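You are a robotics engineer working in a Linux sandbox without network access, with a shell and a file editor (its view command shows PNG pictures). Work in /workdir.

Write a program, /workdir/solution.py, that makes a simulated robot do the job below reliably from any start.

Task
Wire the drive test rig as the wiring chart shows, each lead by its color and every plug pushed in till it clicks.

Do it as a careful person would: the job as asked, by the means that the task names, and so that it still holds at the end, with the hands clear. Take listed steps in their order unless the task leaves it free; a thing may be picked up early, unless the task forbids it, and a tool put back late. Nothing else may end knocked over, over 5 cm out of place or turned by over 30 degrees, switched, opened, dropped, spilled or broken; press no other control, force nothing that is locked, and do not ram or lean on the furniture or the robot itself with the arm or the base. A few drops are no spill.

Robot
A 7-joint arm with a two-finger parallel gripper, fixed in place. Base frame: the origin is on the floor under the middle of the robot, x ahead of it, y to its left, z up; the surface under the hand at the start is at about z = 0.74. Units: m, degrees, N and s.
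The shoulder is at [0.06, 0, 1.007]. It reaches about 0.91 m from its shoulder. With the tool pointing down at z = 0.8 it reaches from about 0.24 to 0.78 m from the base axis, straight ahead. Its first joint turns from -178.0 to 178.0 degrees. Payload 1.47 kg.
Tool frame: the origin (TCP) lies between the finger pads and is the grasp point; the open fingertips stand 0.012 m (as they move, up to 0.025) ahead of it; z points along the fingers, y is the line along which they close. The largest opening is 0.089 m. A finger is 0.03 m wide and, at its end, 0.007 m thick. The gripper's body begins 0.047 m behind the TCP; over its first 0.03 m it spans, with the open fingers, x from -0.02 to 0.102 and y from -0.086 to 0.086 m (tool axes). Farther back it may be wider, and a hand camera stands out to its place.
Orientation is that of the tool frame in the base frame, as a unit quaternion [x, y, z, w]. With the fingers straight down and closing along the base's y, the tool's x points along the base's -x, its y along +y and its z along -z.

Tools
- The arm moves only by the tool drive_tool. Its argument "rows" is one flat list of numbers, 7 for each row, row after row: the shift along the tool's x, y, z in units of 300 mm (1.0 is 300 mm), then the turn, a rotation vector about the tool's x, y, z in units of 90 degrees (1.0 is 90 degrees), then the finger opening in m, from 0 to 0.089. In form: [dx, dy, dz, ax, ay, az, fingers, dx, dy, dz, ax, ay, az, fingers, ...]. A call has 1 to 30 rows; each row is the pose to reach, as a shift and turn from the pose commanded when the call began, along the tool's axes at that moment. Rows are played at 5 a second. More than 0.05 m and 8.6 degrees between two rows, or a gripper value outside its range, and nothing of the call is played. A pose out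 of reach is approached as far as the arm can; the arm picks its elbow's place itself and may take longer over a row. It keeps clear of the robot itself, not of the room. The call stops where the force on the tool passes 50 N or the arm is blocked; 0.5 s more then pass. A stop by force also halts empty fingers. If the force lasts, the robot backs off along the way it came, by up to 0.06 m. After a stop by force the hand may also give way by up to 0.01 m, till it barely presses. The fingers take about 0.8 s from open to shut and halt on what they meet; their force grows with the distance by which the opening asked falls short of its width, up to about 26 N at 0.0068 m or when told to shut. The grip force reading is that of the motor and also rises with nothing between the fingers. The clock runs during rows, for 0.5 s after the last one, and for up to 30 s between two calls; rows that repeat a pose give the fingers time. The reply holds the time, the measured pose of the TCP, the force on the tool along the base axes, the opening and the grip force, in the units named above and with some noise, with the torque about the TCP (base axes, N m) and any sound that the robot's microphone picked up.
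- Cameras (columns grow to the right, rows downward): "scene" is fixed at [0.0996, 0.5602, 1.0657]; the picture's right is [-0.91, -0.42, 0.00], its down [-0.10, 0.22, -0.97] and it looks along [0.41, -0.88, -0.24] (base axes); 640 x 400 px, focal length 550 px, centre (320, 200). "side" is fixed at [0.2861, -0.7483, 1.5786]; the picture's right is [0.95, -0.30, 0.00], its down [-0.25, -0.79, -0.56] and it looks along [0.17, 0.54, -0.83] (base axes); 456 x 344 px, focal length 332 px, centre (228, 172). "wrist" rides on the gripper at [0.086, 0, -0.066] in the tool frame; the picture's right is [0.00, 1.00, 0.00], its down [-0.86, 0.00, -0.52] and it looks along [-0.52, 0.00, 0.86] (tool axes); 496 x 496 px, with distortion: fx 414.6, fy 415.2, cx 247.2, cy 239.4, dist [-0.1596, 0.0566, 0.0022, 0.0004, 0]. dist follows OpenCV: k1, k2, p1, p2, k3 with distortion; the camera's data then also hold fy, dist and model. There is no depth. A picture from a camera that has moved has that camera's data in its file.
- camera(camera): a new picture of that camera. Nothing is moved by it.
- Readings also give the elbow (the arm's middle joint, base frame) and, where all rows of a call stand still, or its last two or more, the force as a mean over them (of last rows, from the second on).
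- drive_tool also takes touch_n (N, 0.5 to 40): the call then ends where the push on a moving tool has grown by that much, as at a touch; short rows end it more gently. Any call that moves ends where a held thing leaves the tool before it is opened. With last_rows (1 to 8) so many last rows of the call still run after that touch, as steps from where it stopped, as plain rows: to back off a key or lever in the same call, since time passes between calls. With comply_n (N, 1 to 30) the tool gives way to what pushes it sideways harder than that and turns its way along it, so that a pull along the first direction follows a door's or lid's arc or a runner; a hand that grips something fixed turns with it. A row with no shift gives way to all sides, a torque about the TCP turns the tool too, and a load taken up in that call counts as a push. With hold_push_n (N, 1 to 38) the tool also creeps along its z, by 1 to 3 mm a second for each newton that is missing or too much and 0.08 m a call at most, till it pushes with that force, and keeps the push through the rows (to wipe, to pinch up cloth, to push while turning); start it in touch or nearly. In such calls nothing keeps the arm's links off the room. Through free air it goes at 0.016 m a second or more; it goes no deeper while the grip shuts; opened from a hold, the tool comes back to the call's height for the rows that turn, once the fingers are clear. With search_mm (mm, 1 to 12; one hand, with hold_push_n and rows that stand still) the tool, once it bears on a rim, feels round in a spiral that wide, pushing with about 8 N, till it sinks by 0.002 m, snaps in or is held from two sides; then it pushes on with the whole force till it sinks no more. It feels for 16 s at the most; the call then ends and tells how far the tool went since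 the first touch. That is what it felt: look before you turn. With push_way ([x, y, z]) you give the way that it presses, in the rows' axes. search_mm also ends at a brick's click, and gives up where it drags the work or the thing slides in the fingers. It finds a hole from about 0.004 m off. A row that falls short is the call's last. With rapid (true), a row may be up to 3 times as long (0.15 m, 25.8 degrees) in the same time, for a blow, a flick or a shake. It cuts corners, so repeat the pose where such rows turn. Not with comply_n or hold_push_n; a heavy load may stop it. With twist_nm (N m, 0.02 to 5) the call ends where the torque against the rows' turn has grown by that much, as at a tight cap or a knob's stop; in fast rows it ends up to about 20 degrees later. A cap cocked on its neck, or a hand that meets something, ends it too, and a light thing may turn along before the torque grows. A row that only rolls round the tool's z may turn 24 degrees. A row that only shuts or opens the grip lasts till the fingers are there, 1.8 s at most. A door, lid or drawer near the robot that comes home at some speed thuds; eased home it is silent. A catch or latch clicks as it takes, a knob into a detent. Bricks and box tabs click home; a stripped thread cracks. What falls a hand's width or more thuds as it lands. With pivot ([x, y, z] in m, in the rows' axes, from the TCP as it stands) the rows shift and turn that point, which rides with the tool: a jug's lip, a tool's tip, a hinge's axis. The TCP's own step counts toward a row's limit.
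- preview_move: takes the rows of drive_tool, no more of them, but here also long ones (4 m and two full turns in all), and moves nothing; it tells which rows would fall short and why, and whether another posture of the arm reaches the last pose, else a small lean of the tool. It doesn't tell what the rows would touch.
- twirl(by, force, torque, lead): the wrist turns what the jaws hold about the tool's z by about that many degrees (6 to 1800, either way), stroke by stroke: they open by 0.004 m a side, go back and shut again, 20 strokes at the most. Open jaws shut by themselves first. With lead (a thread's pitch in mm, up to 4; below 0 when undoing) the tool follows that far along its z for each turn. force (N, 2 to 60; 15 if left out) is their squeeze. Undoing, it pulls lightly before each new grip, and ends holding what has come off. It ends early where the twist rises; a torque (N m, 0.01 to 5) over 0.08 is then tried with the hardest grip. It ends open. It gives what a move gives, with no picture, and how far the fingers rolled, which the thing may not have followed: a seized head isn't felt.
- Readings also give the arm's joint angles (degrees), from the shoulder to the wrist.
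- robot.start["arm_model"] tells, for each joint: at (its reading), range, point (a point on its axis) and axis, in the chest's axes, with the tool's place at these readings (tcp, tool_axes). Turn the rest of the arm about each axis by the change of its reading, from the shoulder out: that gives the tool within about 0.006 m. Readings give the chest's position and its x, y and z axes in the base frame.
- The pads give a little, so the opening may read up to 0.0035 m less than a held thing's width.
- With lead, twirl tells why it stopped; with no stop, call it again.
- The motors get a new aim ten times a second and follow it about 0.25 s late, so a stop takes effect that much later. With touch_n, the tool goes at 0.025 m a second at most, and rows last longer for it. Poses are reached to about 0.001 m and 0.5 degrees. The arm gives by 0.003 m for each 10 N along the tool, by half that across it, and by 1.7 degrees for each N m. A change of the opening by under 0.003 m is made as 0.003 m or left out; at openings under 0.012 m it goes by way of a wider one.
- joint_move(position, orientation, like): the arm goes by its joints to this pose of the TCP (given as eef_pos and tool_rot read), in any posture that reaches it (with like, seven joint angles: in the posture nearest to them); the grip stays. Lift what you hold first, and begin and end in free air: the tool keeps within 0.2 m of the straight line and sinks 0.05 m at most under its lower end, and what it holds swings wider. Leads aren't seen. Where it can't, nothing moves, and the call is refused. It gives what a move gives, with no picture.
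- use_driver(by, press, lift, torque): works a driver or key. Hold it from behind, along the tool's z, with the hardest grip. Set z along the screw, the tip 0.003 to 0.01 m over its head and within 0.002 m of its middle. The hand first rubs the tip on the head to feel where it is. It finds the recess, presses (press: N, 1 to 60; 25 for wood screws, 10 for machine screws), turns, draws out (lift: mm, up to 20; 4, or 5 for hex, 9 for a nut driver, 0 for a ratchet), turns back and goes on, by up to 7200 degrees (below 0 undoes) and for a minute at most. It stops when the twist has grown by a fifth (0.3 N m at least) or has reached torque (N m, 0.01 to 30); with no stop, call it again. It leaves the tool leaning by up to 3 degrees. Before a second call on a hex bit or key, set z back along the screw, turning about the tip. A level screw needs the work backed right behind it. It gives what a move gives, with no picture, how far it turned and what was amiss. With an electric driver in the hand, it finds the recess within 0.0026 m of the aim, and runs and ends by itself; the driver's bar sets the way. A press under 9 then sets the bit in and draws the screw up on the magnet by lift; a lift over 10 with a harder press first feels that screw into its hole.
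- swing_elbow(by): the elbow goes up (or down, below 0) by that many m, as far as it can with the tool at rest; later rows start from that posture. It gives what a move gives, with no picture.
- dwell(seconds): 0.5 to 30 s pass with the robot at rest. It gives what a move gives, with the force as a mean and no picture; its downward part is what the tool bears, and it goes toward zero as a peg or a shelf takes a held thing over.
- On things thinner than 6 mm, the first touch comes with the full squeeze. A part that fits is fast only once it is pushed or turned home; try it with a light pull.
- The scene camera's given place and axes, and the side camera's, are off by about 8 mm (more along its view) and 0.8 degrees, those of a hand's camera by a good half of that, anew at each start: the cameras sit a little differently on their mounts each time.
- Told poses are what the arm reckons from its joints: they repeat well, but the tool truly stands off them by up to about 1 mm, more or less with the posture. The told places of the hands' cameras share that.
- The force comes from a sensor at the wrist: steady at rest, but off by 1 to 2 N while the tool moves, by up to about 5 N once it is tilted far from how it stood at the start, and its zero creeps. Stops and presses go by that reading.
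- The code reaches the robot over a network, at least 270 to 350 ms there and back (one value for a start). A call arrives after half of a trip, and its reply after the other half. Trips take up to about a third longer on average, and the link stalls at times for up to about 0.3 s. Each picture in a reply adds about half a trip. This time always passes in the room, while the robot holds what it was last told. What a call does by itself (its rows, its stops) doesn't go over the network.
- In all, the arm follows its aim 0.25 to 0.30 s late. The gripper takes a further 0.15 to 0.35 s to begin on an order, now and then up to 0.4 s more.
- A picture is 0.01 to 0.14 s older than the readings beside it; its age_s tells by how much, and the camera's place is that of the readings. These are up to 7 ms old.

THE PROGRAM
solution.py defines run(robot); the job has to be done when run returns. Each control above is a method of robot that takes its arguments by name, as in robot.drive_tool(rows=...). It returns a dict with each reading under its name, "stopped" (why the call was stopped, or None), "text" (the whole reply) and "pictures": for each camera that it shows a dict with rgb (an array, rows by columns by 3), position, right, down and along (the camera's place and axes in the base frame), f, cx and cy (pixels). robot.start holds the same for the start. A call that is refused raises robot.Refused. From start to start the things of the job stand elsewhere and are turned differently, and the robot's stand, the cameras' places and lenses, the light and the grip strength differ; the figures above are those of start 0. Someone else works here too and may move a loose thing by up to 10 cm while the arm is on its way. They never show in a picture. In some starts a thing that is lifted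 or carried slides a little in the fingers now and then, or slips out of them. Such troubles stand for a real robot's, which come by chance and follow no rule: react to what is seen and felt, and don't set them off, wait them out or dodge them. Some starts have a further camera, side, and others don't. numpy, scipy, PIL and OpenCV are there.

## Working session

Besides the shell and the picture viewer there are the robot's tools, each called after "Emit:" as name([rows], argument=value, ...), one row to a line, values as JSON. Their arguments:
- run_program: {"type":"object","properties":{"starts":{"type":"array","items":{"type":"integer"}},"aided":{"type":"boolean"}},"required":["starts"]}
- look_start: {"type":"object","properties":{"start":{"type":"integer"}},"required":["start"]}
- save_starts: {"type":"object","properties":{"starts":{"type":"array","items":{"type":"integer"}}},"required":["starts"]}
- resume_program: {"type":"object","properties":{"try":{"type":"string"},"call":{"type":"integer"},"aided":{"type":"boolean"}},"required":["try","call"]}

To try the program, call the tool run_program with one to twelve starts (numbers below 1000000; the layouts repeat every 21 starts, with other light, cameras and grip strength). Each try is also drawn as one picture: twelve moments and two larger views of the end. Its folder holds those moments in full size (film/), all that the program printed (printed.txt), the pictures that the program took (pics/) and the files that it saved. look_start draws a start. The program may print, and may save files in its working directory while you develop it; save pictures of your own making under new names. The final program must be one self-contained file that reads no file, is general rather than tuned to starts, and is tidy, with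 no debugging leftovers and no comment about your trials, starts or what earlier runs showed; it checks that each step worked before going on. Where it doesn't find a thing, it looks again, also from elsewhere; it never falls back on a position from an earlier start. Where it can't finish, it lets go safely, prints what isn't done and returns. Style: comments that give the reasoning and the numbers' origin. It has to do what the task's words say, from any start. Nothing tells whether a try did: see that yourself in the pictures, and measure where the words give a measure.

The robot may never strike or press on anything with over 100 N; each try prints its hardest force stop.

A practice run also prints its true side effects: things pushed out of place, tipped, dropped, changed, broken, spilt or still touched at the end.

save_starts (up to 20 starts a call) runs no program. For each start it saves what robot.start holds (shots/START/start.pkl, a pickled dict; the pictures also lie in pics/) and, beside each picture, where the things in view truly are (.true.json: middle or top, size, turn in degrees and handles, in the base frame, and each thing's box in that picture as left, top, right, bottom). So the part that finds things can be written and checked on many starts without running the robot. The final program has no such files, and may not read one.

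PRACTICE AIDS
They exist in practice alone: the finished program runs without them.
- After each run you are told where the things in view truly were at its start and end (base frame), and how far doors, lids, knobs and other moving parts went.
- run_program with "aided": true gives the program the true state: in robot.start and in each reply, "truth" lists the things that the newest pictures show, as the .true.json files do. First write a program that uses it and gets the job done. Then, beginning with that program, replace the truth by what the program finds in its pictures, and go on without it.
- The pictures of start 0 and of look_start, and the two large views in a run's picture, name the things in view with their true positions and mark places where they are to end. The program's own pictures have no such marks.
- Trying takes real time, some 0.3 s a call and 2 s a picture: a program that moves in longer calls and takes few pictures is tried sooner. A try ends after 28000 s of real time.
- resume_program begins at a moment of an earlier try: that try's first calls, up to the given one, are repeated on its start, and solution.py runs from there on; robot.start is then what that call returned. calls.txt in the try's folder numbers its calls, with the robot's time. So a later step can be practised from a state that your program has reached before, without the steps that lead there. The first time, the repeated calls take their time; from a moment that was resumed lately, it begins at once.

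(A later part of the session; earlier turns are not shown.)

```bash
cd /workdir && cat src/1_head.py src/5_arm.py src/6_leads.py
```

```text
"""Wire the drive test rig as its wiring chart shows.

The hand camera finds the rig, is calibrated on the sockets, and then finds each plug by its
colour and shape.  A plug is taken from above by its sides, with the camera over its cable,
carried to its socket and pushed in until the latch is heard.  Each step is checked by picture,
opening, force or sound, and a step that failed is tried again from a fresh look.

Lengths are in m and angles in degrees.  The rig frame has its origin on the bench, under the
mouth of the battery's socket; x points into the sockets, y to the left and z up.
"""
from dataclasses import dataclass, replace
from itertools import combinations, permutations, product

import cv2
import numpy as np
from numpy.lib.stride_tricks import sliding_window_view
from scipy.optimize import least_squares
from scipy.spatial.transform import Rotation

MM = 0.001

# ---------------------------------------------------------------------------------------------
# The rig and its leads.  Sizes were measured in calibrated pictures of the hand camera.
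# ---------------------------------------------------------------------------------------------

BENCH_Z = 0.74          # given with the task; the calibration refines it
SOCKET_Z = 42.5 * MM    # all sockets lie in one row on the modules' common front
MODULE_TOP = 78 * MM

# Modules: hue (None where black or grey), then from, to and depth in mm along the row.
MODULES = [(None, -34, 35, 100), (0, 50, 174, 70), (None, 189, 313, 80), (272, 328, 377, 50),
           (178, 392, 556, 80), (46, 571, 627, 60), (120, 643, 699, 60)]

# Sockets: mm to the right of the battery's.
SOCKETS = {"BATTERY OUT": 0, "POWER HUB IN": 72, "POWER HUB 1": 112, "POWER HUB 2": 152,
           "CONTROLLER PWR": 211, "CONTROLLER DATA": 251, "CONTROLLER SENS": 291,
           "GYRO OUT": 352.5, "MOTOR DRIVER PWR": 414, "MOTOR DRIVER DATA": 454,
           "MOTOR DRIVER A": 494, "MOTOR DRIVER B": 534, "MOTOR A IN": 599, "MOTOR B IN": 671}

# The wiring chart, row by row.
CHART = {"red": ("BATTERY OUT", "POWER HUB IN"),
         "black": ("POWER HUB 1", "CONTROLLER PWR"),
         "orange": ("POWER HUB 2", "MOTOR DRIVER PWR"),
         "white": ("CONTROLLER SENS", "GYRO OUT"),
         "blue": ("CONTROLLER DATA", "MOTOR DRIVER DATA"),
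         "yellow": ("MOTOR DRIVER A", "MOTOR A IN"),
         "green": ("MOTOR DRIVER B", "MOTOR B IN")}
COLOUR_OF = {socket: colour for colour, ends in CHART.items() for socket in ends}


@dataclass(frozen=True)
class Kind:
    """A kind of connector, in mm: the plug's nose and the bright rim round its socket."""
    nose: tuple             # length, width, height
    rim: tuple              # width, height
    round: bool = False
    metal: bool = True      # else the nose has the lead's colour


BARREL = Kind((10, 5.5, 5.5), (7.15, 7.15), round=True)
MOTOR = Kind((9, 10.7, 6.7), (12.3, 8.3), metal=False)
KINDS = {"red": Kind((9, 14, 8.3), (15.5, 9.9), metal=False), "black": BARREL, "orange": BARREL,
         "white": Kind((9, 12, 4.5), (13.7, 6.2)), "blue": Kind((13, 12, 8), (13.55, 9.7)),
         "yellow": MOTOR, "green": MOTOR}

# Every plug has the same body, with a conical cable boot behind it.
BODY = np.array([26, 17, 13]) * MM
BOOT = 10 * MM
CABLE = 4 * MM


class Trouble(Exception):
    """A step did not work; the message says which."""


def socket_mouth(name):
    return np.array([0, -SOCKETS[name] * MM, SOCKET_Z])


def turn(yaw=0.0, pitch=0.0, roll=0.0):
    """Rotation matrix of a thing whose x heads along yaw and is raised by pitch."""
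    return Rotation.from_euler("ZYX", [yaw, -pitch, roll], degrees=True).as_matrix()


def hand_axes(yaw=0.0, pitch=0.0):
    """The tool's axes: fingers down and leaning forward by pitch, the camera behind them."""
    return turn(yaw, pitch) @ np.diag([-1.0, 1.0, -1.0])


def wrapped(angle):
    return (angle + 180) % 360 - 180


def ramp(value, zero, one):
    return np.clip((value - zero) / (one - zero), 0, 1)


@dataclass(frozen=True)
class Pose:
    """A place and its axes (the columns of a matrix)."""
    at: np.ndarray
    axes: np.ndarray

    def __call__(self, points):
        return np.asarray(points) @ self.axes.T + self.at

    def __matmul__(self, other):
        return Pose(self(other.at), self.axes @ other.axes)

    @property
    def inverse(self):
        return Pose(-self.at @ self.axes, self.axes.T)

    @property
    def yaw(self):
        """Heading, taken from the level y axis, which tool and plug have alike."""
        return np.degrees(np.arctan2(-self.axes[0, 1], self.axes[1, 1]))

    def shifted(self, x=0.0, y=0.0, z=0.0):
        """Moved along the axes of the frame that it is given in."""
        return Pose(self.at + [x, y, z], self.axes)

    def step_to(self, other):
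        """Shift and rotation vector, in this pose's own axes, that lead to the other."""
        step = self.inverse @ other
        return np.r_[step.at, Rotation.from_matrix(step.axes).as_rotvec(degrees=True)]

    def stepped(self, step):
        return self @ Pose(np.asarray(step[:3]),
                           Rotation.from_rotvec(step[3:], degrees=True).as_matrix())


IDENTITY = Pose(np.zeros(3), np.eye(3))


# ---------------------------------------------------------------------------------------------
# The arm
# ---------------------------------------------------------------------------------------------

OPEN = 0.089


class Kinematics:
    """The arm's model, to tell beforehand what it reaches and in which posture.

    With the camera behind the fingers the last joint stands near +-180 degrees, across the
    gap in its range.  So the wrist has two windings (+1 and -1, that joint's sign).  One
    serves the bench's right and one its left; between them the elbow has to swing out.
    """

    def __init__(self, start):
        model = start["arm_model"]
        chest = Pose(np.array(start["chest position"]), np.array(start["chest axes"]).T)
        self.readings = np.array(model["at"], float)
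        self.points = chest(model["point"])
        self.axes = np.array(model["axis"]) @ chest.axes.T
        self.tool = chest @ Pose(np.array(model["tcp"]), np.array(model["tool_axes"]).T)
        self.shoulder = self.points[1]
        self.limits = np.array(model["range"], float) + [4, -4]
        self.limits[3, 0] = 45      # the elbow is straight at 23 degrees: 12 mm of reach spare

    def forward(self, joints):
        """The tool's pose, and each joint's point and axis."""
        chain, points, axes = IDENTITY, [], []
        for point, axis, angle in zip(self.points, self.axes, np.radians(joints - self.readings)):
            points.append(chain(point))
            axes.append(chain.axes @ axis)
            rotation = cv2.Rodrigues(axis * angle)[0]
            chain = chain @ Pose(point - rotation @ point, rotation)
        return chain @ self.tool, np.array(points), np.array(axes)

    def azimuth(self, point):
        return np.degrees(np.arctan2(point[1] - self.shoulder[1], point[0] - self.shoulder[0]))

    def posture(self, pose, winding):
        """Joint angles for a pose and the elbow's swing out of the upright, inf if none."""
        limits = self.limits.copy()
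        limits[6, 0 if winding > 0 else 1] = 0
        ease = 0.004 * np.eye(7)[[2, 4]]        # a slight liking for unrolled arm links

        def residuals(joints):
            tool = self.forward(joints)[0]
            twist = Rotation.from_matrix(tool.axes @ pose.axes.T).as_rotvec(degrees=True)
            return np.r_[(tool.at - pose.at) / MM, 3 * twist, ease @ joints]

        def jacobian(joints):
            tool, points, axes = self.forward(joints)
            return np.vstack([np.radians(np.cross(axes, tool.at - points).T) / MM,
                              3 * axes.T, ease])

        azimuth = self.azimuth(pose.at)
        roll = 180 * winding + wrapped(azimuth - pose.yaw)
        seed = np.clip([azimuth, 15, 20 * winding, 110, 0, 55, roll], *(limits + [1, -1]).T)
        fit = least_squares(residuals, seed, jacobian, bounds=limits.T, max_nfev=60, xtol=1e-4)
        if np.abs(fit.fun[:6]).max() > 1:
            return fit.x, np.inf
        points = self.forward(fit.x)[1] - self.shoulder
        level, bent = np.cross(points[4], [0, 0, 1]), np.cross(points[4], points[3])
        cosine = level @ bent / np.linalg.norm(level) / np.linalg.norm(bent)
        return fit.x, np.degrees(np.arccos(np.clip(cosine, -1, 1)))


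class Arm:
    """Moves the tool through poses given in `frame` and takes the hand camera's pictures."""

    def __init__(self, robot):
        self.robot = robot
        self.kinematics = Kinematics(robot.start)
        self.frame = IDENTITY
        self.mount_error = np.zeros(6)
        self.reply = robot.start
        self.sounds = []                    # all that was heard since it was last emptied
        self.opening = min(OPEN, self.reply["finger_gap"])
        self._aim = self._measured()        # the commanded pose, in the base frame

    def _measured(self):
        return Pose(np.array(self.reply["eef_pos"], float),
                    Rotation.from_quat(self.reply["tool_rot"]).as_matrix())

    @property
    def pose(self):
        return self.frame.inverse @ self._measured()

    @property
    def aim(self):
        return self.frame.inverse @ self._aim

    @property
    def force(self):
        return np.array(self.reply.get("mean force", self.reply["ft_force"])) @ self.frame.axes

    @property
    def gap(self):
        return self.reply["finger_gap"]

    @property
    def winding(self):
        return 1 if self.reply["joint angles"][6] > 0 else -1

    def bearing(self, point):
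        """The heading from the shoulder to a point."""
        return self.kinematics.azimuth(self.frame(point)) - self.frame.yaw

    def heard(self, *words):
        return any(word in sound for sound in self.sounds for word in words)

    def _note(self, reply):
        self.reply = reply
        if reply.get("heard"):
            self.sounds.append(str(reply["heard"]))

    def picture(self):
        return self.robot.camera(camera="wrist")["pictures"]["wrist"]

    def view(self):
        return View(self.picture(), self.frame, self.mount_error)

    def sight(self):
        return Sight(self.view(), self.pose, self.gap)

    def _path(self, stops, step, angle):
        """Poses in the base frame from the aim through the stops, clear of the arm's foot."""
        shoulder, poses = self.kinematics.shoulder, [self._aim]
        for stop in stops:
            start, end = poses[-1], self.frame @ stop
            shift = start.step_to(end)
            count = int(max(1, np.ceil(np.linalg.norm(shift[:3]) / step),
                            np.ceil(np.linalg.norm(shift[3:]) / angle)))
            nearest = min(0.3, *(np.linalg.norm((pose.at - shoulder)[:2]) for pose in (start, end)))
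            for share in np.arange(1, count + 1) / count:
                pose = start.stepped(shift * share)
                outward = (pose.at - shoulder)[:2]
                poses.append(pose.shifted(*outward * max(0, nearest / np.linalg.norm(outward) - 1)))
        return poses[1:]

    def _rows(self, poses):
        units = np.array([0.3] * 3 + [90.0] * 3)
        return [float(number) for pose in poses
                for number in (*self._aim.step_to(pose) / units, self.opening)]

    def move(self, *stops, step=0.035, opening=None, rest=0, **options):
        """Go straight from stop to stop, by `step` a row, and stay `rest` rows at the last.

        Returns whether the tool got there, rather than being stopped or falling short.
        """
        if opening is not None:
            self.opening = opening
        poses = self._path(stops, step, angle=7)
        poses += poses[-1:] * rest
        for first in range(0, len(poses), 30):
            part = poses[first:first + 30]
            self._note(self.robot.drive_tool(rows=self._rows(part), **options))
            if self.reply["stopped"] or "out of reach" in self.reply["text"]:
                self._aim = self._measured()
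                return False
            self._aim = part[-1]
        return True

    def go(self, *stops, **options):
        """A move through free air, which has to get there."""
        if not self.move(*stops, **options):
            raise Trouble(f"the hand did not get there ({self.reply['stopped'] or 'out of reach'})")
        # Rows count from the commanded pose, which is never told.  The measured one scatters
        # round it by 0.3 mm, so a share of a small difference keeps the two in step.
        lag = self._aim.step_to(self._measured())
        self._aim = self._aim.stepped(lag * (1 if np.linalg.norm(lag[:3]) > 1.2 * MM else 0.3))

    def grip(self, opening):
        """Set the opening; such a row lasts until the fingers are there."""
        self.move(self.aim, opening=opening)

    def swing_for(self, poses, winding):
        """The widest swing of the elbow that these poses need, inf if one is out of reach."""
        widest = 0.0
        for pose in poses:
            widest = max(widest, self.kinematics.posture(self.frame @ pose, winding)[1])
            if widest == np.inf:
                break
        return widest

    def can_follow(self, stops):
        """Whether the arm, from its present posture, would get through these stops."""
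        rows = self._rows(self._path(stops, step=0.15, angle=45))
        return "would fall short" not in self.robot.preview_move(rows=rows)["text"]

    def rewind(self, pose, joints):
        """Go to a pose by the joints, in the posture nearest to these; the hand has to be empty."""
        target = self.frame @ pose
        self._note(self.robot.joint_move(
            position=target.at.tolist(), like=joints.tolist(),
            orientation=Rotation.from_matrix(target.axes).as_quat().tolist()))
        self._aim = self._measured()


# ---------------------------------------------------------------------------------------------
# Where the cables run
# ---------------------------------------------------------------------------------------------

LINK = 6 * MM       # a cable is kept as points this far apart, from its plug's boot on


def seated_at(socket):
    return Pose(socket_mouth(socket) - [BODY[0] / 2, 0, 0], np.eye(3))


def half_length(colour):
    """From a boot to the lead's middle; the leads are cut to suit the span they bridge."""
    left, right = CHART[colour]
    return (126 + 0.31 * (SOCKETS[right] - SOCKETS[left])) * MM


def sag(height, arc):
    """A cable's height along its length: its stiffness carries it 12 cm before it lies."""
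    return CABLE / 2 + (height - CABLE / 2) * np.interp(arc / MM, [0, 20, 45, 95, 125],
                                                        [1, 0.92, 0.7, 0.25, 0])


def in_socket(sights, socket):
    """How clearly a plug of the right colour sits in a socket, from 0 to 1.

    The body's top and the cable's start both have to show, from every side that they are
    seen from: a module or a plug lying below may pass for them in one picture.
    """
    top, stub = (seated_at(socket)(grid(xs * MM, np.arange(-4, 4.1) * MM, z))
                 for xs, z in [(np.arange(-10, 6, 2), BODY[2] / 2), (np.arange(-38, -20, 2), -MM)])
    return min((sight.view.sample(sight.colours[COLOUR_OF[socket]], part).max(1).mean()
                for sight, part in product(sights, (top, stub))
                if sight.view.sample(sight.unhidden, part).min() > 0.99), default=1)


def trace(sights, plug):
    """The points of a plug's cable up to the lead's middle.

    Many gently bent paths are grown side by side, and those that keep to the lead's colour
    survive.  Other colours count as neither, so a path runs on under a crossing cable.
    """
    images = [(sight.view, sight.shares[plug.colour] - 0.4 * sight.bench) for sight in sights
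              if sight.view.shows(plug.pose.at)]
    bends = np.array([0, 4, -4, 10, -10, 18, -18, 28, -28])
    paths = plug.pose([[[-BODY[0] / 2 - BOOT, 0, 0]]])
    headings, scores = np.array([plug.pose.yaw + 180]), np.zeros(1)
    for arc in np.arange(LINK, half_length(plug.colour), LINK):
        parents = np.repeat(np.arange(len(paths)), len(bends))
        headings = (headings[:, None] + bends).ravel()
        scores = (scores[:, None] - (bends / 30) ** 2).ravel()
        last = paths[parents, -1]
        ends = last + LINK * np.c_[np.cos(np.radians(headings)), np.sin(np.radians(headings)),
                                   0 * headings]
        ends[:, 2] = sag(plug.pose.at[2], arc)
        probes = np.stack([ends, (ends + last) / 2])
        scores += np.max([np.where(view.shows(probes), view.sample(image, probes), -0.4)
                          for view, image in images], axis=0).mean(0)
        ranked = np.argsort(-scores)
        states = np.c_[ends[ranked, :2] / (1.5 * MM), headings[ranked] / 8].round()
        kept = ranked[np.sort(np.unique(states, axis=0, return_index=True)[1])[:300]]
        paths = np.concatenate([paths[parents[kept]], ends[kept, None]], axis=1)
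        headings, scores = headings[kept], scores[kept]
    return paths[0]


def strand(socket, middle=None):
    """A plug as it will sit in a socket, its cable curving toward the lead's middle.

    Unless told, the middle is where it comes to lie once both plugs are in.
    """
    colour, pose = COLOUR_OF[socket], seated_at(socket)
    length, boot = half_length(colour), pose([-BODY[0] / 2 - BOOT, 0, 0])
    if middle is None:
        aside = np.mean([socket_mouth(name)[1] for name in CHART[colour]]) - boot[1]
        middle = boot + [-np.sqrt(length ** 2 - aside ** 2), aside, 0]
    chord = (middle - boot) * [1, 1, 0]
    chord *= 0.95 * length / np.linalg.norm(chord)
    controls = [boot, boot - [60 * MM, 0, 0], boot + chord * [1, 0.75, 0], boot + chord]
    t = np.linspace(0, 1, int(length / LINK) + 1)[:, None]
    cable = sum(weight * t ** i * (1 - t) ** (3 - i) * control
                for i, (weight, control) in enumerate(zip((1, 3, 3, 1), controls)))
    cable[:, 2] = sag(SOCKET_Z, t[:, 0] * length)
    return Plug(colour, pose, socket=socket, cable=cable)


# ---------------------------------------------------------------------------------------------
# Room for the fingers
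# ---------------------------------------------------------------------------------------------

AJAR = 0.026        # 4.5 mm to each side of a plug, and clear of one in the next socket
BLOCKED = 3.0       # hindrance at which a plug is not taken where it lies

# Where the fingers may come down before they slide to a plug, in mm along its axes: on it,
# beside it and just high enough to pass over it, or astride its nose or its cable.
SLIDES = np.array([(0, 0, 0)] + [(0, y, 9.5) for y in (12, -12, 24, -24, 36, -36, 48, -48)]
                  + [(x, 0, 0) for x in (15, -15, 30, -30)]) * MM


def grasp_of(plug, lean=0.0, clearance=CABLE + MM):
    """The tool's pose on a lying plug, with the fingertips `clearance` over the bench.

    The fingers' front corners stay 3 mm behind the body's front, so that the plug goes home
    before they meet the module.
    """
    front, rear = box((-15 * MM, 15 * MM), (0,), (fingertip(BODY[1]),)) @ hand_axes(0, lean).T
    at = plug.at + turn(plug.yaw) @ [BODY[0] / 2 - 3 * MM - front[0], 0, 0]
    return Pose(np.r_[at[:2], clearance - rear[2]], hand_axes(plug.yaw, lean))


def beside(plug, others, reach):
    """Whether one of the others' cables passes within reach of a plug's body."""
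    return any((abs(plug.pose.inverse(other.cable)[:, :2]) < BODY[:2] / 2 + reach).all(1).any()
               for other in others)


def intrusion(points, wide=True):
    """How deep points of the tool frame lie in the ajar hand, or just in and between its pads."""
    x, y, z = np.moveaxis(points, -1, 0) / MM
    up = fingertip(AJAR) / MM - z
    width = np.interp(up * wide, [15, 19, 38, 42, 72], [7, 14, 14, 24, 62]) + AJAR / MM / 2
    depth = np.interp(up * wide, [38, 42], [15, 20])
    return np.minimum.reduce([width - abs(y), depth - abs(x), up]) * MM


def firm_points(plugs, near):
    """What the fingers must not touch: the rig's front, plugs, and a seated plug's first 12 mm
    of cable, where a light push is enough to lever it out."""
    ys = near[1] + np.arange(-0.1, 0.1, 4 * MM)
    points = [box((x,), ys, (z,)) for x, z in [(BOARD_EDGE, 12 * MM), (0, SOCKET_Z),
                                               (0, MODULE_TOP), (20 * MM, MODULE_TOP + 20 * MM)]]
    outline = np.vstack([box(np.linspace(-13, 13, 5), (-8.5, 0, 8.5), (6.5,)),
                         box((-22, -18, 18, 22), (-4, 4), (3,))]) * MM
    for plug in plugs:
        points += [plug.pose(outline)] + [plug.cable[:3] + [0, 0, CABLE / 2]] * bool(plug.socket)
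    return np.vstack(points)


def approach(plug, others, lean=0.0):
    """How much the other plugs and their cables hinder taking a plug, and the best slide to it.

    A hanging cable that gets between the fingers would be carried off with the plug.  But the
    fingers can come down next to it and push it aside, the farther from its boot the better.
    """
    grasp = grasp_of(plug.pose, lean)
    others = [other for other in others if beside(plug, [other], 0.08)]
    firm = grasp.inverse(firm_points(others, plug.pose.at))
    firm = firm[np.linalg.norm(firm, axis=1) < 0.12]
    cables, leverage = [np.ones((1, 3))], [[1.0]]
    for other in others:
        cable = other.cable + [0, 0, CABLE / 2]         # its upper side
        if other.socket:    # wired after the plug came to lie here, so it runs over it
            over = (abs(plug.pose.inverse(cable)[:, :2]) < BODY[:2] / 2 + CABLE).all(1)
            cable[over, 2] = np.maximum(cable[over, 2], BODY[2] + CABLE)
        cables.append(grasp.inverse(cable))
        leverage.append(np.arange(1, len(cable) + 1) * LINK if other.socket else np.ones(len(cable)))
    cables, leverage = np.vstack(cables), np.concatenate(leverage)
    high = cables[:, 2] < fingertip(AJAR) - MM

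    # Axes: slide, stage on the way (the last is the dip onto the plug), point.
    left = np.r_[np.linspace(1, 0, 7), 0][:, None]
    ways = SLIDES[:, None] * np.c_[left, left, np.arange(8) < 7]
    lengths = np.linalg.norm(ways[..., :2], axis=-1, keepdims=True)
    ways = (ways @ turn(plug.pose.yaw).T @ grasp.axes)[:, :, None]
    depths = intrusion(cables - ways)
    shoved = np.where(depths > 0, depths + lengths, 0)
    between = intrusion(cables - ways, wide=False)
    caught = np.maximum(between[:, 0], np.where(shoved[:, :-1].any(1), -1, between[:, -1]))
    costs = (2 * BLOCKED * ramp(intrusion(firm - ways).max((1, 2), initial=-1), -3 * MM, MM)
             + 2 * (high * ramp(caught, -6 * MM, 5 * MM)).max(1)
             + 2 * (shoved / leverage).max((1, 2)) ** 2 + 5 * lengths[:, 0, 0])
    return costs.min(), SLIDES[costs.argmin()]


# ---------------------------------------------------------------------------------------------
# The order of work
# ---------------------------------------------------------------------------------------------

IN_THE_WAY = 1.0        # harm to a loose plug at which it is laid aside beforehand


def harm(colour, plug, plugs):
    """What wiring a lead does to a loose plug of another: it may hang its cable over the plug,
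    or drag it along with the part that sweeps over the bench."""
    strands = [strand(socket) for socket in CHART[colour]]
    if not beside(plug, strands + [end for end in plugs if end.colour == colour], 0.12):
        return 0.0
    hung = np.mean([approach(replace(plug, pose=plug.pose.shifted(y=y)), strands)[0]
                    for y in (-6 * MM, 0, 6 * MM)]) - approach(plug, [])[0]
    swept = np.vstack([end.cable[10:] for end in plugs if end.colour == colour]
                      + [end.cable[end.cable[:, 2] < BODY[2]] for end in strands])
    hull = cv2.convexHull(swept[:, :2].astype(np.float32))
    inside = cv2.pointPolygonTest(hull, tuple(plug.pose.at[:2].tolist()), True)
    gap = min(np.linalg.norm((end.cable - plug.pose.at)[:, :2], axis=1).min() for end in strands)
    return max(0.0, hung) + 0.3 * ramp(gap, 0.05, 0.02) + ramp(inside, -15 * MM, 5 * MM)


def buried(plug, other, sights):
    """How badly another plug's cable lies on top of this plug or its cable, from 0 to 1.

    Near the plug, the upper cable would be lifted with it; near the middle it just slides off.
    """
    top = plug.pose(box(np.arange(12, -24, -6) * MM, (-5 * MM, 0, 5 * MM), (BODY[2] / 2,)))
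    points = np.vstack([top, plug.cable])
    weights = np.r_[np.ones(len(top)), np.linspace(0.6, 0.1, len(plug.cable))]
    gaps = np.linalg.norm(points[:, None, :2] - other.cable[:, :2], axis=-1).min(1)
    upper = np.mean([sight.view.sample(sight.shares[other.colour] - sight.shares[plug.colour],
                                       points[None])[0] for sight in sights
                     if sight.view.shows(plug.pose.at)], axis=0)
    return (weights * (gaps < LINK) * ramp(upper, 0.1, 0.4)).max()


def plan_order(plugs, sights):
    """The order of the unfinished leads in which they get least into each other's way."""
    loose = [plug for plug in plugs if not plug.socket]
    colours = [colour for colour in CHART if any(plug.colour == colour for plug in loose)]
    costs = {pair: 0.0 for pair in permutations(colours, 2)}      # of one going before the other
    for (first, later), plug in product(costs, loose):
        if plug.colour == later:        # at worst it has to be laid aside
            costs[first, later] += min(harm(first, plug, plugs), 1.4)
        elif plug.colour == first:
            ends = [end for end in plugs if end.colour == later]
            costs[first, later] += (approach(plug, ends)[0] - approach(plug, [])[0]
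                                    + 3 * max(buried(plug, end, sights) for end in ends))
    note("costs", {f"{a[:3]}<{b[:3]}": round(float(c), 1) for (a, b), c in costs.items() if c > 0.15})
    return min(permutations(colours),
               key=lambda order: sum(costs[pair] for pair in combinations(order, 2)))


def free_spot(plug, plugs, before=()):
    """The best place nearby to lay a plug, clear also of the leads wired before it, and its harm."""
    others = [other for other in plugs if other is not plug]
    middle, best = plug.cable[-1], (np.inf, None, None)
    for x, aside in product((-0.07, -0.095, -0.12), np.arange(-0.11, 0.115, 0.01)):
        at = np.array([x, np.clip(plug.pose.at[1] + aside, -0.73, 0.05), BODY[2] / 2])
        heading = np.degrees(np.arctan2(*(at - middle)[1::-1]))
        spot = replace(plug, pose=lying_at(at, np.clip(heading / 2, -20, 20)))
        slack = half_length(plug.colour) + BODY[0] / 2 + BOOT - np.linalg.norm(at - middle)
        effort = (3 * np.linalg.norm(at - plug.pose.at) + 5 * max(0, slack - 0.02)
                  + 0.5 * beside(spot, others, CABLE))
        for other in others:
            effort += 2 * ramp(np.linalg.norm(other.pose.at - at), 0.045, 0.03)
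            if other.colour == plug.colour:     # the lead must not come to cross itself
                effort += (at - other.pose.at)[1] * (plug.pose.at - other.pose.at)[1] < 0
        if effort < best[0]:
            left = approach(spot, others)[0] + sum(harm(first, spot, plugs) for first in before)
            best = min(best, (effort + left, spot, left), key=lambda entry: entry[0])
    return best[1:]
```

```bash
cd /workdir && cat src/7_job.py src/dev_tail.py
```

```text
# ---------------------------------------------------------------------------------------------
# The job
# ---------------------------------------------------------------------------------------------

CARRY_Z = 0.085         # TCP height at which fingertips and a held plug pass over seated plugs


def raised(pose, z=CARRY_Z):
    return pose.shifted(z=max(0.0, z - pose.at[2]))


def grip_of(tool, plug):
    """Where a plug sits in the tool's frame once the fingers have shut and squared it."""
    ahead = turn(tool.yaw)[:, 0]
    at = tool.at + ahead * ((plug.at - tool.at) @ ahead)
    return tool.inverse @ Pose(np.r_[at[:2], plug.at[2]], turn(tool.yaw))


class Job:
    def __init__(self, robot):
        self.robot = robot
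        self.arm = Arm(robot)
        self.latched = set()        # sockets whose latch was heard to take
        self.plugs = []             # seated and loose, as last seen
        self.sights = []            # what they were seen in
        self.held = None            # the plug in the fingers and its pose in the tool's frame
        self.tries = dict.fromkeys(CHART, 0)

    # -- Looking --------------------------------------------------------------------------------

    def overlook(self, point, height, slant, leans=(0, 10, 20, 30)):
        """A pose from which the hand camera sees a point from that height, `slant` off the tool.

        The hand heads for the rig as far as the wrist's present winding lets it with ease,
        and leans as far as it must to reach.
        """
        arm = self.arm
        yaw = arm.winding * max(0.0, arm.winding * arm.bearing(point) + 15)
        # The camera sits 86 mm behind and 66 mm above the TCP.
        offset = [86 * MM - height * np.tan(np.radians(slant)), 0, height - 66 * MM]
        for lean in leans:
            pose = Pose(point + turn(yaw, lean) @ offset, hand_axes(yaw, lean))
            if arm.swing_for([pose], arm.winding) < np.inf:
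                break
        return pose

    def rewind(self, winding, near, aside=0):
        """Take up a fresh posture of a winding, high over the bench and back from the rig.

        With the upper arm upright, the first and third joints are in line and a posture may
        come out twisted by half a turn.  So the hand leans back until the arm leans forward.
        """
        arm = self.arm
        at = np.array([-0.13, np.clip(near[1], -0.62, -0.05), 0.2])
        for lean in (0, -10, -20, -30, -40):
            pose = Pose(at, hand_axes(arm.bearing(at) + aside * winding, lean))
            joints = arm.kinematics.posture(arm.frame @ pose, winding)[0]
            if joints[1] > 20:
                break
        arm.move(raised(arm.aim, 0.17))
        arm.rewind(pose, joints)

    def travel(self, *stops, **options):
        """Take the empty hand through stops, from a fresh posture if this one would not do."""
        if not self.arm.can_follow(stops):
            self.rewind(self.arm.winding, stops[-1].at, aside=20)
        self.arm.go(*stops, **options)

    def survey(self):
        """Pictures that cover the bench before the rig, from the nearer end to the farther."""
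        arm, shots = self.arm, []
        alongs = [0.0, -0.22, -0.44, -0.66]
        for y in alongs if arm.pose.at[1] > -0.33 else alongs[::-1]:
            self.travel(raised(arm.aim, 0.12), self.overlook(
                np.array([-0.16, y, 0]), 0.36, 27, leans=(-10, 0, 10, 20, 30)), opening=OPEN)
            shots.append((arm.picture(), arm.frame @ arm.pose))
        return shots

    def find_rig(self):
        arm = self.arm
        arm.frame = locate_rig(self.robot.start["pictures"].values())
        survey = self.survey()
        arm.frame = locate_rig([picture for picture, _ in survey])
        shoulder = arm.frame.inverse(arm.kinematics.shoulder)
        station = np.clip(shoulder[1] + arm.winding * shoulder[0] * np.tan(np.radians(18)), -0.53, -0.13)
        pictures = []
        for x, y, z, yaw, pitch in [(-30, 100, 120, 0, 20), (-35, 20, 115, 25, 15), (-25, 0, 115, 0, 0), (-35, -20, 115, -25, 15),
                                    (-60, 0, 110, 0, 35), (-30, -100, 120, 0, 20)]:
            self.travel(Pose(np.array([x, y, z]) * MM + [0, station, 0], hand_axes(yaw, pitch)), rest=1)
            pictures.append(arm.picture())
        arm.frame, arm.mount_error, agreeing = calibrate(pictures, arm.frame, np.zeros(6), [20 * MM, 8 * MM, 3 * MM])
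        note("calibrated", arm.frame, arm.mount_error, agreeing)

    def take_stock(self):
        """Survey the bench: which sockets hold their plugs, and where the other plugs lie."""
        arm = self.arm
        self.sights = [Sight(View(picture, arm.frame, arm.mount_error), arm.frame.inverse @ tool, OPEN)
                       for picture, tool in self.survey()]
        evidence = {socket: in_socket(self.sights, socket) for socket in SOCKETS}
        note("evidence", np.array(list(evidence.values())), np.array([s in self.latched for s in SOCKETS]) * 1)
        for socket in list(self.latched):
            if evidence[socket] < 0.4:
                note("OUT", socket, evidence[socket], arm.sounds)
                self.latched.remove(socket)
        arm.sounds.clear()
        plugs = [Plug(COLOUR_OF[socket], seated_at(socket), socket=socket) for socket in self.latched]
        for colour in CHART:
            wanted, found = len(self.free_sockets(colour)), []
            for plug in sorted((plug for sight in self.sights if wanted
                                for plug in find_plugs(sight, colour)), key=lambda plug: -plug.match):
                if plug.match > 0.55 and all(np.linalg.norm(plug.pose.at - other.pose.at) > 14 * MM for other in found):
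                    found.append(plug)
            if len(found) < wanted:
                note("MISSING", colour)
            plugs += found[:wanted]
        self.plugs = [replace(plug, cable=trace(self.sights, plug)) for plug in plugs]
        note("stock", self.plugs)

    # -- Deciding -------------------------------------------------------------------------------

    def free_sockets(self, colour):
        return [socket for socket in CHART[colour] if socket not in self.latched]

    def loose(self, colour):
        return [plug for plug in self.plugs if plug.colour == colour and not plug.socket]

    def around(self, plug):
        return [other for other in self.plugs if other is not plug]

    def pair(self, colour):
        """Which plug of a lead goes next, and into which socket.

        The left one goes left, so that the lead does not cross itself.  That one goes first
        whose way is short and whose cable will not hang over the other.
        """
        plugs, sockets = self.loose(colour), self.free_sockets(colour)
        if len(plugs) < 2:
            return plugs[0], min(sockets, key=lambda s: abs(socket_mouth(s)[1] - plugs[0].pose.at[1]))
        left = sum(plug.pose.axes[:, 1] for plug in plugs)
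        plugs.sort(key=lambda plug: -plug.pose.at @ left)
        costs = [(approach(plug, self.around(plug))[0] > BLOCKED) * 10
                 + approach(mate, [strand(socket, plug.cable[-1])])[0]
                 + 4 * np.linalg.norm((socket_mouth(socket) - plug.pose.at)[:2])
                 for plug, mate, socket in zip(plugs, plugs[::-1], sockets)]
        note("pair", np.array(costs))
        return plugs[np.argmin(costs)], sockets[np.argmin(costs)]

    def next_step(self):
        """Lay aside a plug that is in the next lead's way, or else connect one of its plugs."""
        order = [colour for colour in plan_order(self.plugs, self.sights) if self.tries[colour] < 6]
        if not order:
            return False
        begun = [colour for colour in order if len(self.free_sockets(colour)) == 1]
        order = begun + [colour for colour in order if colour not in begun]
        note("order", order)
        first, options = order[0], []
        for index, colour in enumerate(order[1:], 1):
            for plug in self.loose(colour):
                threat = harm(first, plug, self.plugs)
                if threat > IN_THE_WAY and self.tries[colour] < 4 and not begun and approach(plug, self.around(plug))[0] < 1.5 and not any(
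                        buried(plug, other, self.sights) > 0.5 for other in self.around(plug) if other.colour != colour):
                    spot, left = free_spot(plug, self.plugs, order[:index])
                    note("threat", plug, threat, spot, left)
                    if left < threat - 0.3:
                        options.append((left, plug, spot))
        if options:
            _, plug, spot = min(options, key=lambda option: option[0])
            self.tries[plug.colour] += 1
            note("ASIDE", plug, spot.pose)
            self.take(plug, spot.pose)
            self.lay_down(spot.pose)
        else:
            self.tries[first] += 1
            self.connect(*self.pair(first))
        return True

    # -- Handling a plug ------------------------------------------------------------------------

    def prepare(self, plug, goal):
        """Put the arm into a posture that takes a plug to a goal; returns the lean it needs."""
        arm, tried = self.arm, set()
        for lean in (0, 8, 15, 20, 25, 30):
            grasp = grasp_of(plug.pose, lean)
            end = goal @ grip_of(grasp, plug.pose).inverse
            route = [raised(grasp, 0.12), grasp, raised(grasp), raised(end.shifted(x=-0.04)),
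                     end.shifted(x=-0.04), end.shifted(x=0.008)]
            swings = {winding: arm.swing_for([route[-1], route[0], route[1], route[3]], winding)
                      for winding in (1, -1)}
            note("swings", lean, swings, arm.winding)
            if swings[arm.winding] < 40 and arm.can_follow(route):
                return lean
            best = min(swings, key=swings.get)
            for aside in (0, 25):
                if swings[best] < 70:
                    self.rewind(best, plug.pose.at, aside)
                    if arm.can_follow(route):
                        return lean
        raise Trouble("no posture takes the plug to its place")

    def take(self, plug, goal):
        """Have a close look at a plug, take it and lift it."""
        arm, others = self.arm, self.around(plug)
        lean = self.prepare(plug, goal)
        hover = raised(grasp_of(plug.pose, lean))
        arm.go(raised(hover, 0.12), hover, opening=AJAR)
        sight = arm.sight()
        seen = match_plug(sight, plug.colour, plug.pose.at)
        if seen.match < 0.45 or abs(wrapped(seen.pose.yaw - plug.pose.yaw)) > 25:
            raise Trouble("the plug was no longer where it had been seen")
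        seen, fit = fit_plug([sight], seen, [2 * MM, 2 * MM, 1 * MM, 2, 3, 6])
        hindrance, slide = approach(seen, others, lean)
        note("take", seen, fit, plug.pose.step_to(seen.pose), hindrance, slide / MM)
        if hindrance > BLOCKED:
            raise Trouble("there was no room for the fingers")
        # The tips go as deep as they can; they stay over a cable that lies in their way.
        shallow = beside(seen, others, 16 * MM) and lean < 10
        grasp = grasp_of(seen.pose, lean, CABLE + MM if shallow else 2 * MM)
        slide = turn(grasp.yaw) @ slide
        start = grasp_of(seen.pose, lean).shifted(*slide)
        stops = [start, start.shifted(*-slide[:2]), grasp] if slide.any() else [grasp]
        arm.go(raised(start), raised(start, start.at[2] + (0.04 if hindrance > 0.1 else 0.015)))
        if not arm.move(*stops, step=4 * MM, touch_n=3) and np.linalg.norm(arm.pose.at - grasp.at) > 4 * MM:
            raise Trouble("something lay in the fingers' way")
        tool = arm.pose
        arm.grip(0.0)
        if not -1.5 * MM < arm.gap - BODY[1] < 0.6 * MM:
            raise Trouble(f"the fingers shut to {arm.gap / MM:.1f} mm, not on the plug's sides")
        self.held = plug, grip_of(tool, seen.pose)
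        self.sight_held()

    def carry(self, goal):
        """Bring the held plug to a pose, over everything else and minding the cable's pull."""
        arm = self.arm
        tool = goal @ self.held[1].inverse
        if not arm.move(raised(arm.aim), raised(tool), tool, step=0.01, touch_n=5):
            raise Trouble("the plug slipped out" if arm.gap < 10 * MM else "the lead caught on something")

    def lay_down(self, spot):
        arm = self.arm
        self.carry(spot.shifted(z=0.012))
        arm.move(arm.aim.shifted(z=-0.012), step=4 * MM, touch_n=2)
        self.release()

    def release(self):
        arm = self.arm
        arm.grip(AJAR)
        self.held = None
        arm.move(raised(arm.aim), step=0.015)

    def sight_held(self):
        """Where the held plug sits in the tool's frame by a fresh picture, and that picture."""
        arm, (plug, grip) = self.arm, self.held
        sight = arm.sight()
        seen, fit = fit_plug([sight], Plug(plug.colour, arm.pose @ grip),
                             [3 * MM, 1 * MM, 3 * MM, 0, 6, 0], held=True)
        note("held", seen, fit, grip.step_to(arm.pose.inverse @ seen.pose), arm.pose, grip)
        return arm.pose.inverse @ seen.pose, sight

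    def push(self, seat, nose):
        """Push in short stages until the latch snaps; returns whether it did."""
        arm = self.arm
        arm.go(seat.shifted(x=-nose - 5 * MM), step=0.01, rest=2)
        idle, sounds = arm.force, len(arm.sounds)
        for depth in np.arange(-nose + 2 * MM, 0.015, 2.5 * MM):
            if not arm.move(seat.shifted(x=depth), step=1.5 * MM, rest=2):
                break
            push, short = (idle - arm.force)[0], (seat.at - arm.pose.at)[0]
            note("push", round(depth / MM, 1), (seat.at - arm.pose.at) / MM, idle - arm.force, arm.reply.get("heard"))
            if any("snap" in sound or "click" in sound for sound in arm.sounds[sounds:]):
                arm.move(seat.shifted(x=-short), step=1.5 * MM)     # ease off before letting go
                return True
            if push > (12 if short > nose - 2.5 * MM else 30):
                break
        arm.move(seat.shifted(x=-nose - 5 * MM), step=3 * MM)
        return False

    def connect(self, plug, socket):
        arm, home = self.arm, seated_at(socket)
        note("connect", socket, plug)
        self.take(plug, home)
        nose = KINDS[plug.colour].nose[0] * MM
        self.carry(home.shifted(x=-nose - 0.025))
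        arm.go(arm.aim, rest=1)
        grip = self.held[1]
        seen, sight = self.sight_held()
        mouth = find_socket(sight.view, socket, 4 * MM)
        note("mouth", None if mouth is None else (mouth - socket_mouth(socket)) / MM)
        aside = 0.0 if mouth is None else np.clip(mouth[1] - (arm.pose @ seen).at[1] - (home.at[1] - (arm.pose @ grip).at[1]), -2 * MM, 2 * MM)
        if np.linalg.norm((seen.at - grip.at)[[0, 2]]) > 2.5 * MM:
            note("SLID", grip.step_to(seen))
            grip = Pose(seen.at * [1, 0, 1], seen.axes)
        seat = (home @ grip.inverse).shifted(y=aside)
        for y, z in [(0, 0), (0, 2.5), (0, -2.5), (0, 5), (0, -5), (2, 0), (-2, 0)]:
            if self.push(seat.shifted(y=y * MM, z=z * MM), nose):
                self.latched.add(socket)
                self.release()
                return
            note("BLOCKED", socket, y, z)
        raise Trouble("the plug did not go in")

    def let_go(self):
        """Lay down whatever is in the fingers, and lift the hand clear."""
        arm = self.arm
        if self.held and arm.gap > 10 * MM:
            plug, grip = self.held
            try:
                self.lay_down(free_spot(replace(plug, pose=arm.pose @ grip), self.around(plug))[0].pose)
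            except Trouble:
                pass
        self.release()

    def do(self):
        self.find_rig()
        while True:
            try:
                self.take_stock()
                if not self.next_step():
                    break
            except Trouble as trouble:
                note("TROUBLE", trouble)
                self.let_go()
        print("not seated:", set(SOCKETS) - self.latched)


def run(robot):
    Job(robot).do()


# ---- development only
import pickle as _pickle, time as _time, traceback as _tb
np.set_printoptions(precision=4, suppress=True, linewidth=200)
_log, _lines, _loud, _taps = [], [], [], []
def _show(x):
    if isinstance(x, Pose): return '<%s y%.1f p%.1f r%.1f>' % ((x.at * 1000).round(1), x.yaw, np.degrees(np.arcsin(x.axes[2, 0])), np.degrees(np.arcsin(x.axes[2, 1])))
    if isinstance(x, Plug): return '%s%s%.2f' % (x.colour, _show(x.pose), x.match)
    if isinstance(x, (list, tuple)): return '[' + ', '.join(map(_show, x)) + ']'
    if isinstance(x, dict): return '{' + ', '.join(f'{k}: {_show(v)}' for k, v in x.items()) + '}'
    if isinstance(x, float): return '%.3f' % x
    if isinstance(x, np.ndarray): return str(x.round(4 if abs(x).max() < 0.1 or x.size == 6 else 2))
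    return str(x)
def _plain(x):
    if isinstance(x, Pose): return ('Pose', x.at, x.axes)
    if isinstance(x, Plug): return ('Plug', x.colour, _plain(x.pose), x.match, x.socket, x.cable)
    if isinstance(x, (list, tuple)): return [_plain(v) for v in x]
    if isinstance(x, dict): return {k: _plain(v) for k, v in x.items()}
    if isinstance(x, Exception): return str(x)
    return x if isinstance(x, (str, int, float, np.ndarray, np.generic, type(None))) else None
def note(*a):
    _log.append(('note', a[0], _plain(a[1:]))); _lines.append(' '.join(map(_show, a)))
    if a[0].isupper(): _loud.append('#%d ' % _taps[0].n + _lines[-1][:170])
class _Tap:
    def __init__(s, robot):
        s._r = robot; s.start = robot.start; s.Refused = robot.Refused; s.n = 0
    def __getattr__(s, name):
        f = getattr(s._r, name)
        def call(**kw):
            try: r = f(**kw)
            except s.Refused as e:
                _log.append((name, kw, str(e))); note('REFUSED', name, e); raise
            s.n += 1
            if s.n > 1500: raise RuntimeError('too many calls')
            if 'pop' in str(r.get('heard')): note('POP')
            q = dict(r); q['n'] = s.n
            if r.get('pictures'):
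                q['pictures'] = {c: {**p, 'rgb': cv2.imencode('.png', p['rgb'])[1]} for c, p in r['pictures'].items()}
            _log.append((name, kw, q))
            if 'eef_pos' in r:
                extra = {k: v for k, v in r.items() if k not in ('mean force','stopped','text','time_s','eef_pos','tool_rot','ft_force','ft_torque','finger_gap','grasp_force','joint angles','elbow',"joints allow a turn about the tool's z of",'chest position','chest axes','truth','pictures') and not k.startswith('stopped')}
                _lines.append('      #%d %s t=%s p=%s F=%s gap=%s q=%s %s %s' % (s.n, name[:5], r['time_s'], r['eef_pos'], r.get('mean force', r['ft_force']), r['finger_gap'], [round(x) for x in r['joint angles']], (r['stopped'] or '')[:90], extra or ''))
            else: _lines.append('      #%d %s %s' % (s.n, name, r['text'][:200] if name != 'camera' else ''))
            return r
        return call
_run = run
def run(robot):
    tap = _Tap(robot); _taps.append(tap); t = _time.time()
    try: _run(tap)
    except Exception: note('CRASH'); print(_tb.format_exc()); _lines.append(_tb.format_exc())
    finally:
        _pickle.dump((robot.start, _log), open('log.pkl', 'wb')); open('log.txt', 'w').write('\n'.join(_lines) + '\n')
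        open('loud.txt', 'w').write('\n'.join(_loud) + '\n')
        print('wall %.0f cpu %.0f calls %d' % (_time.time() - t, _time.process_time(), tap.n))
```

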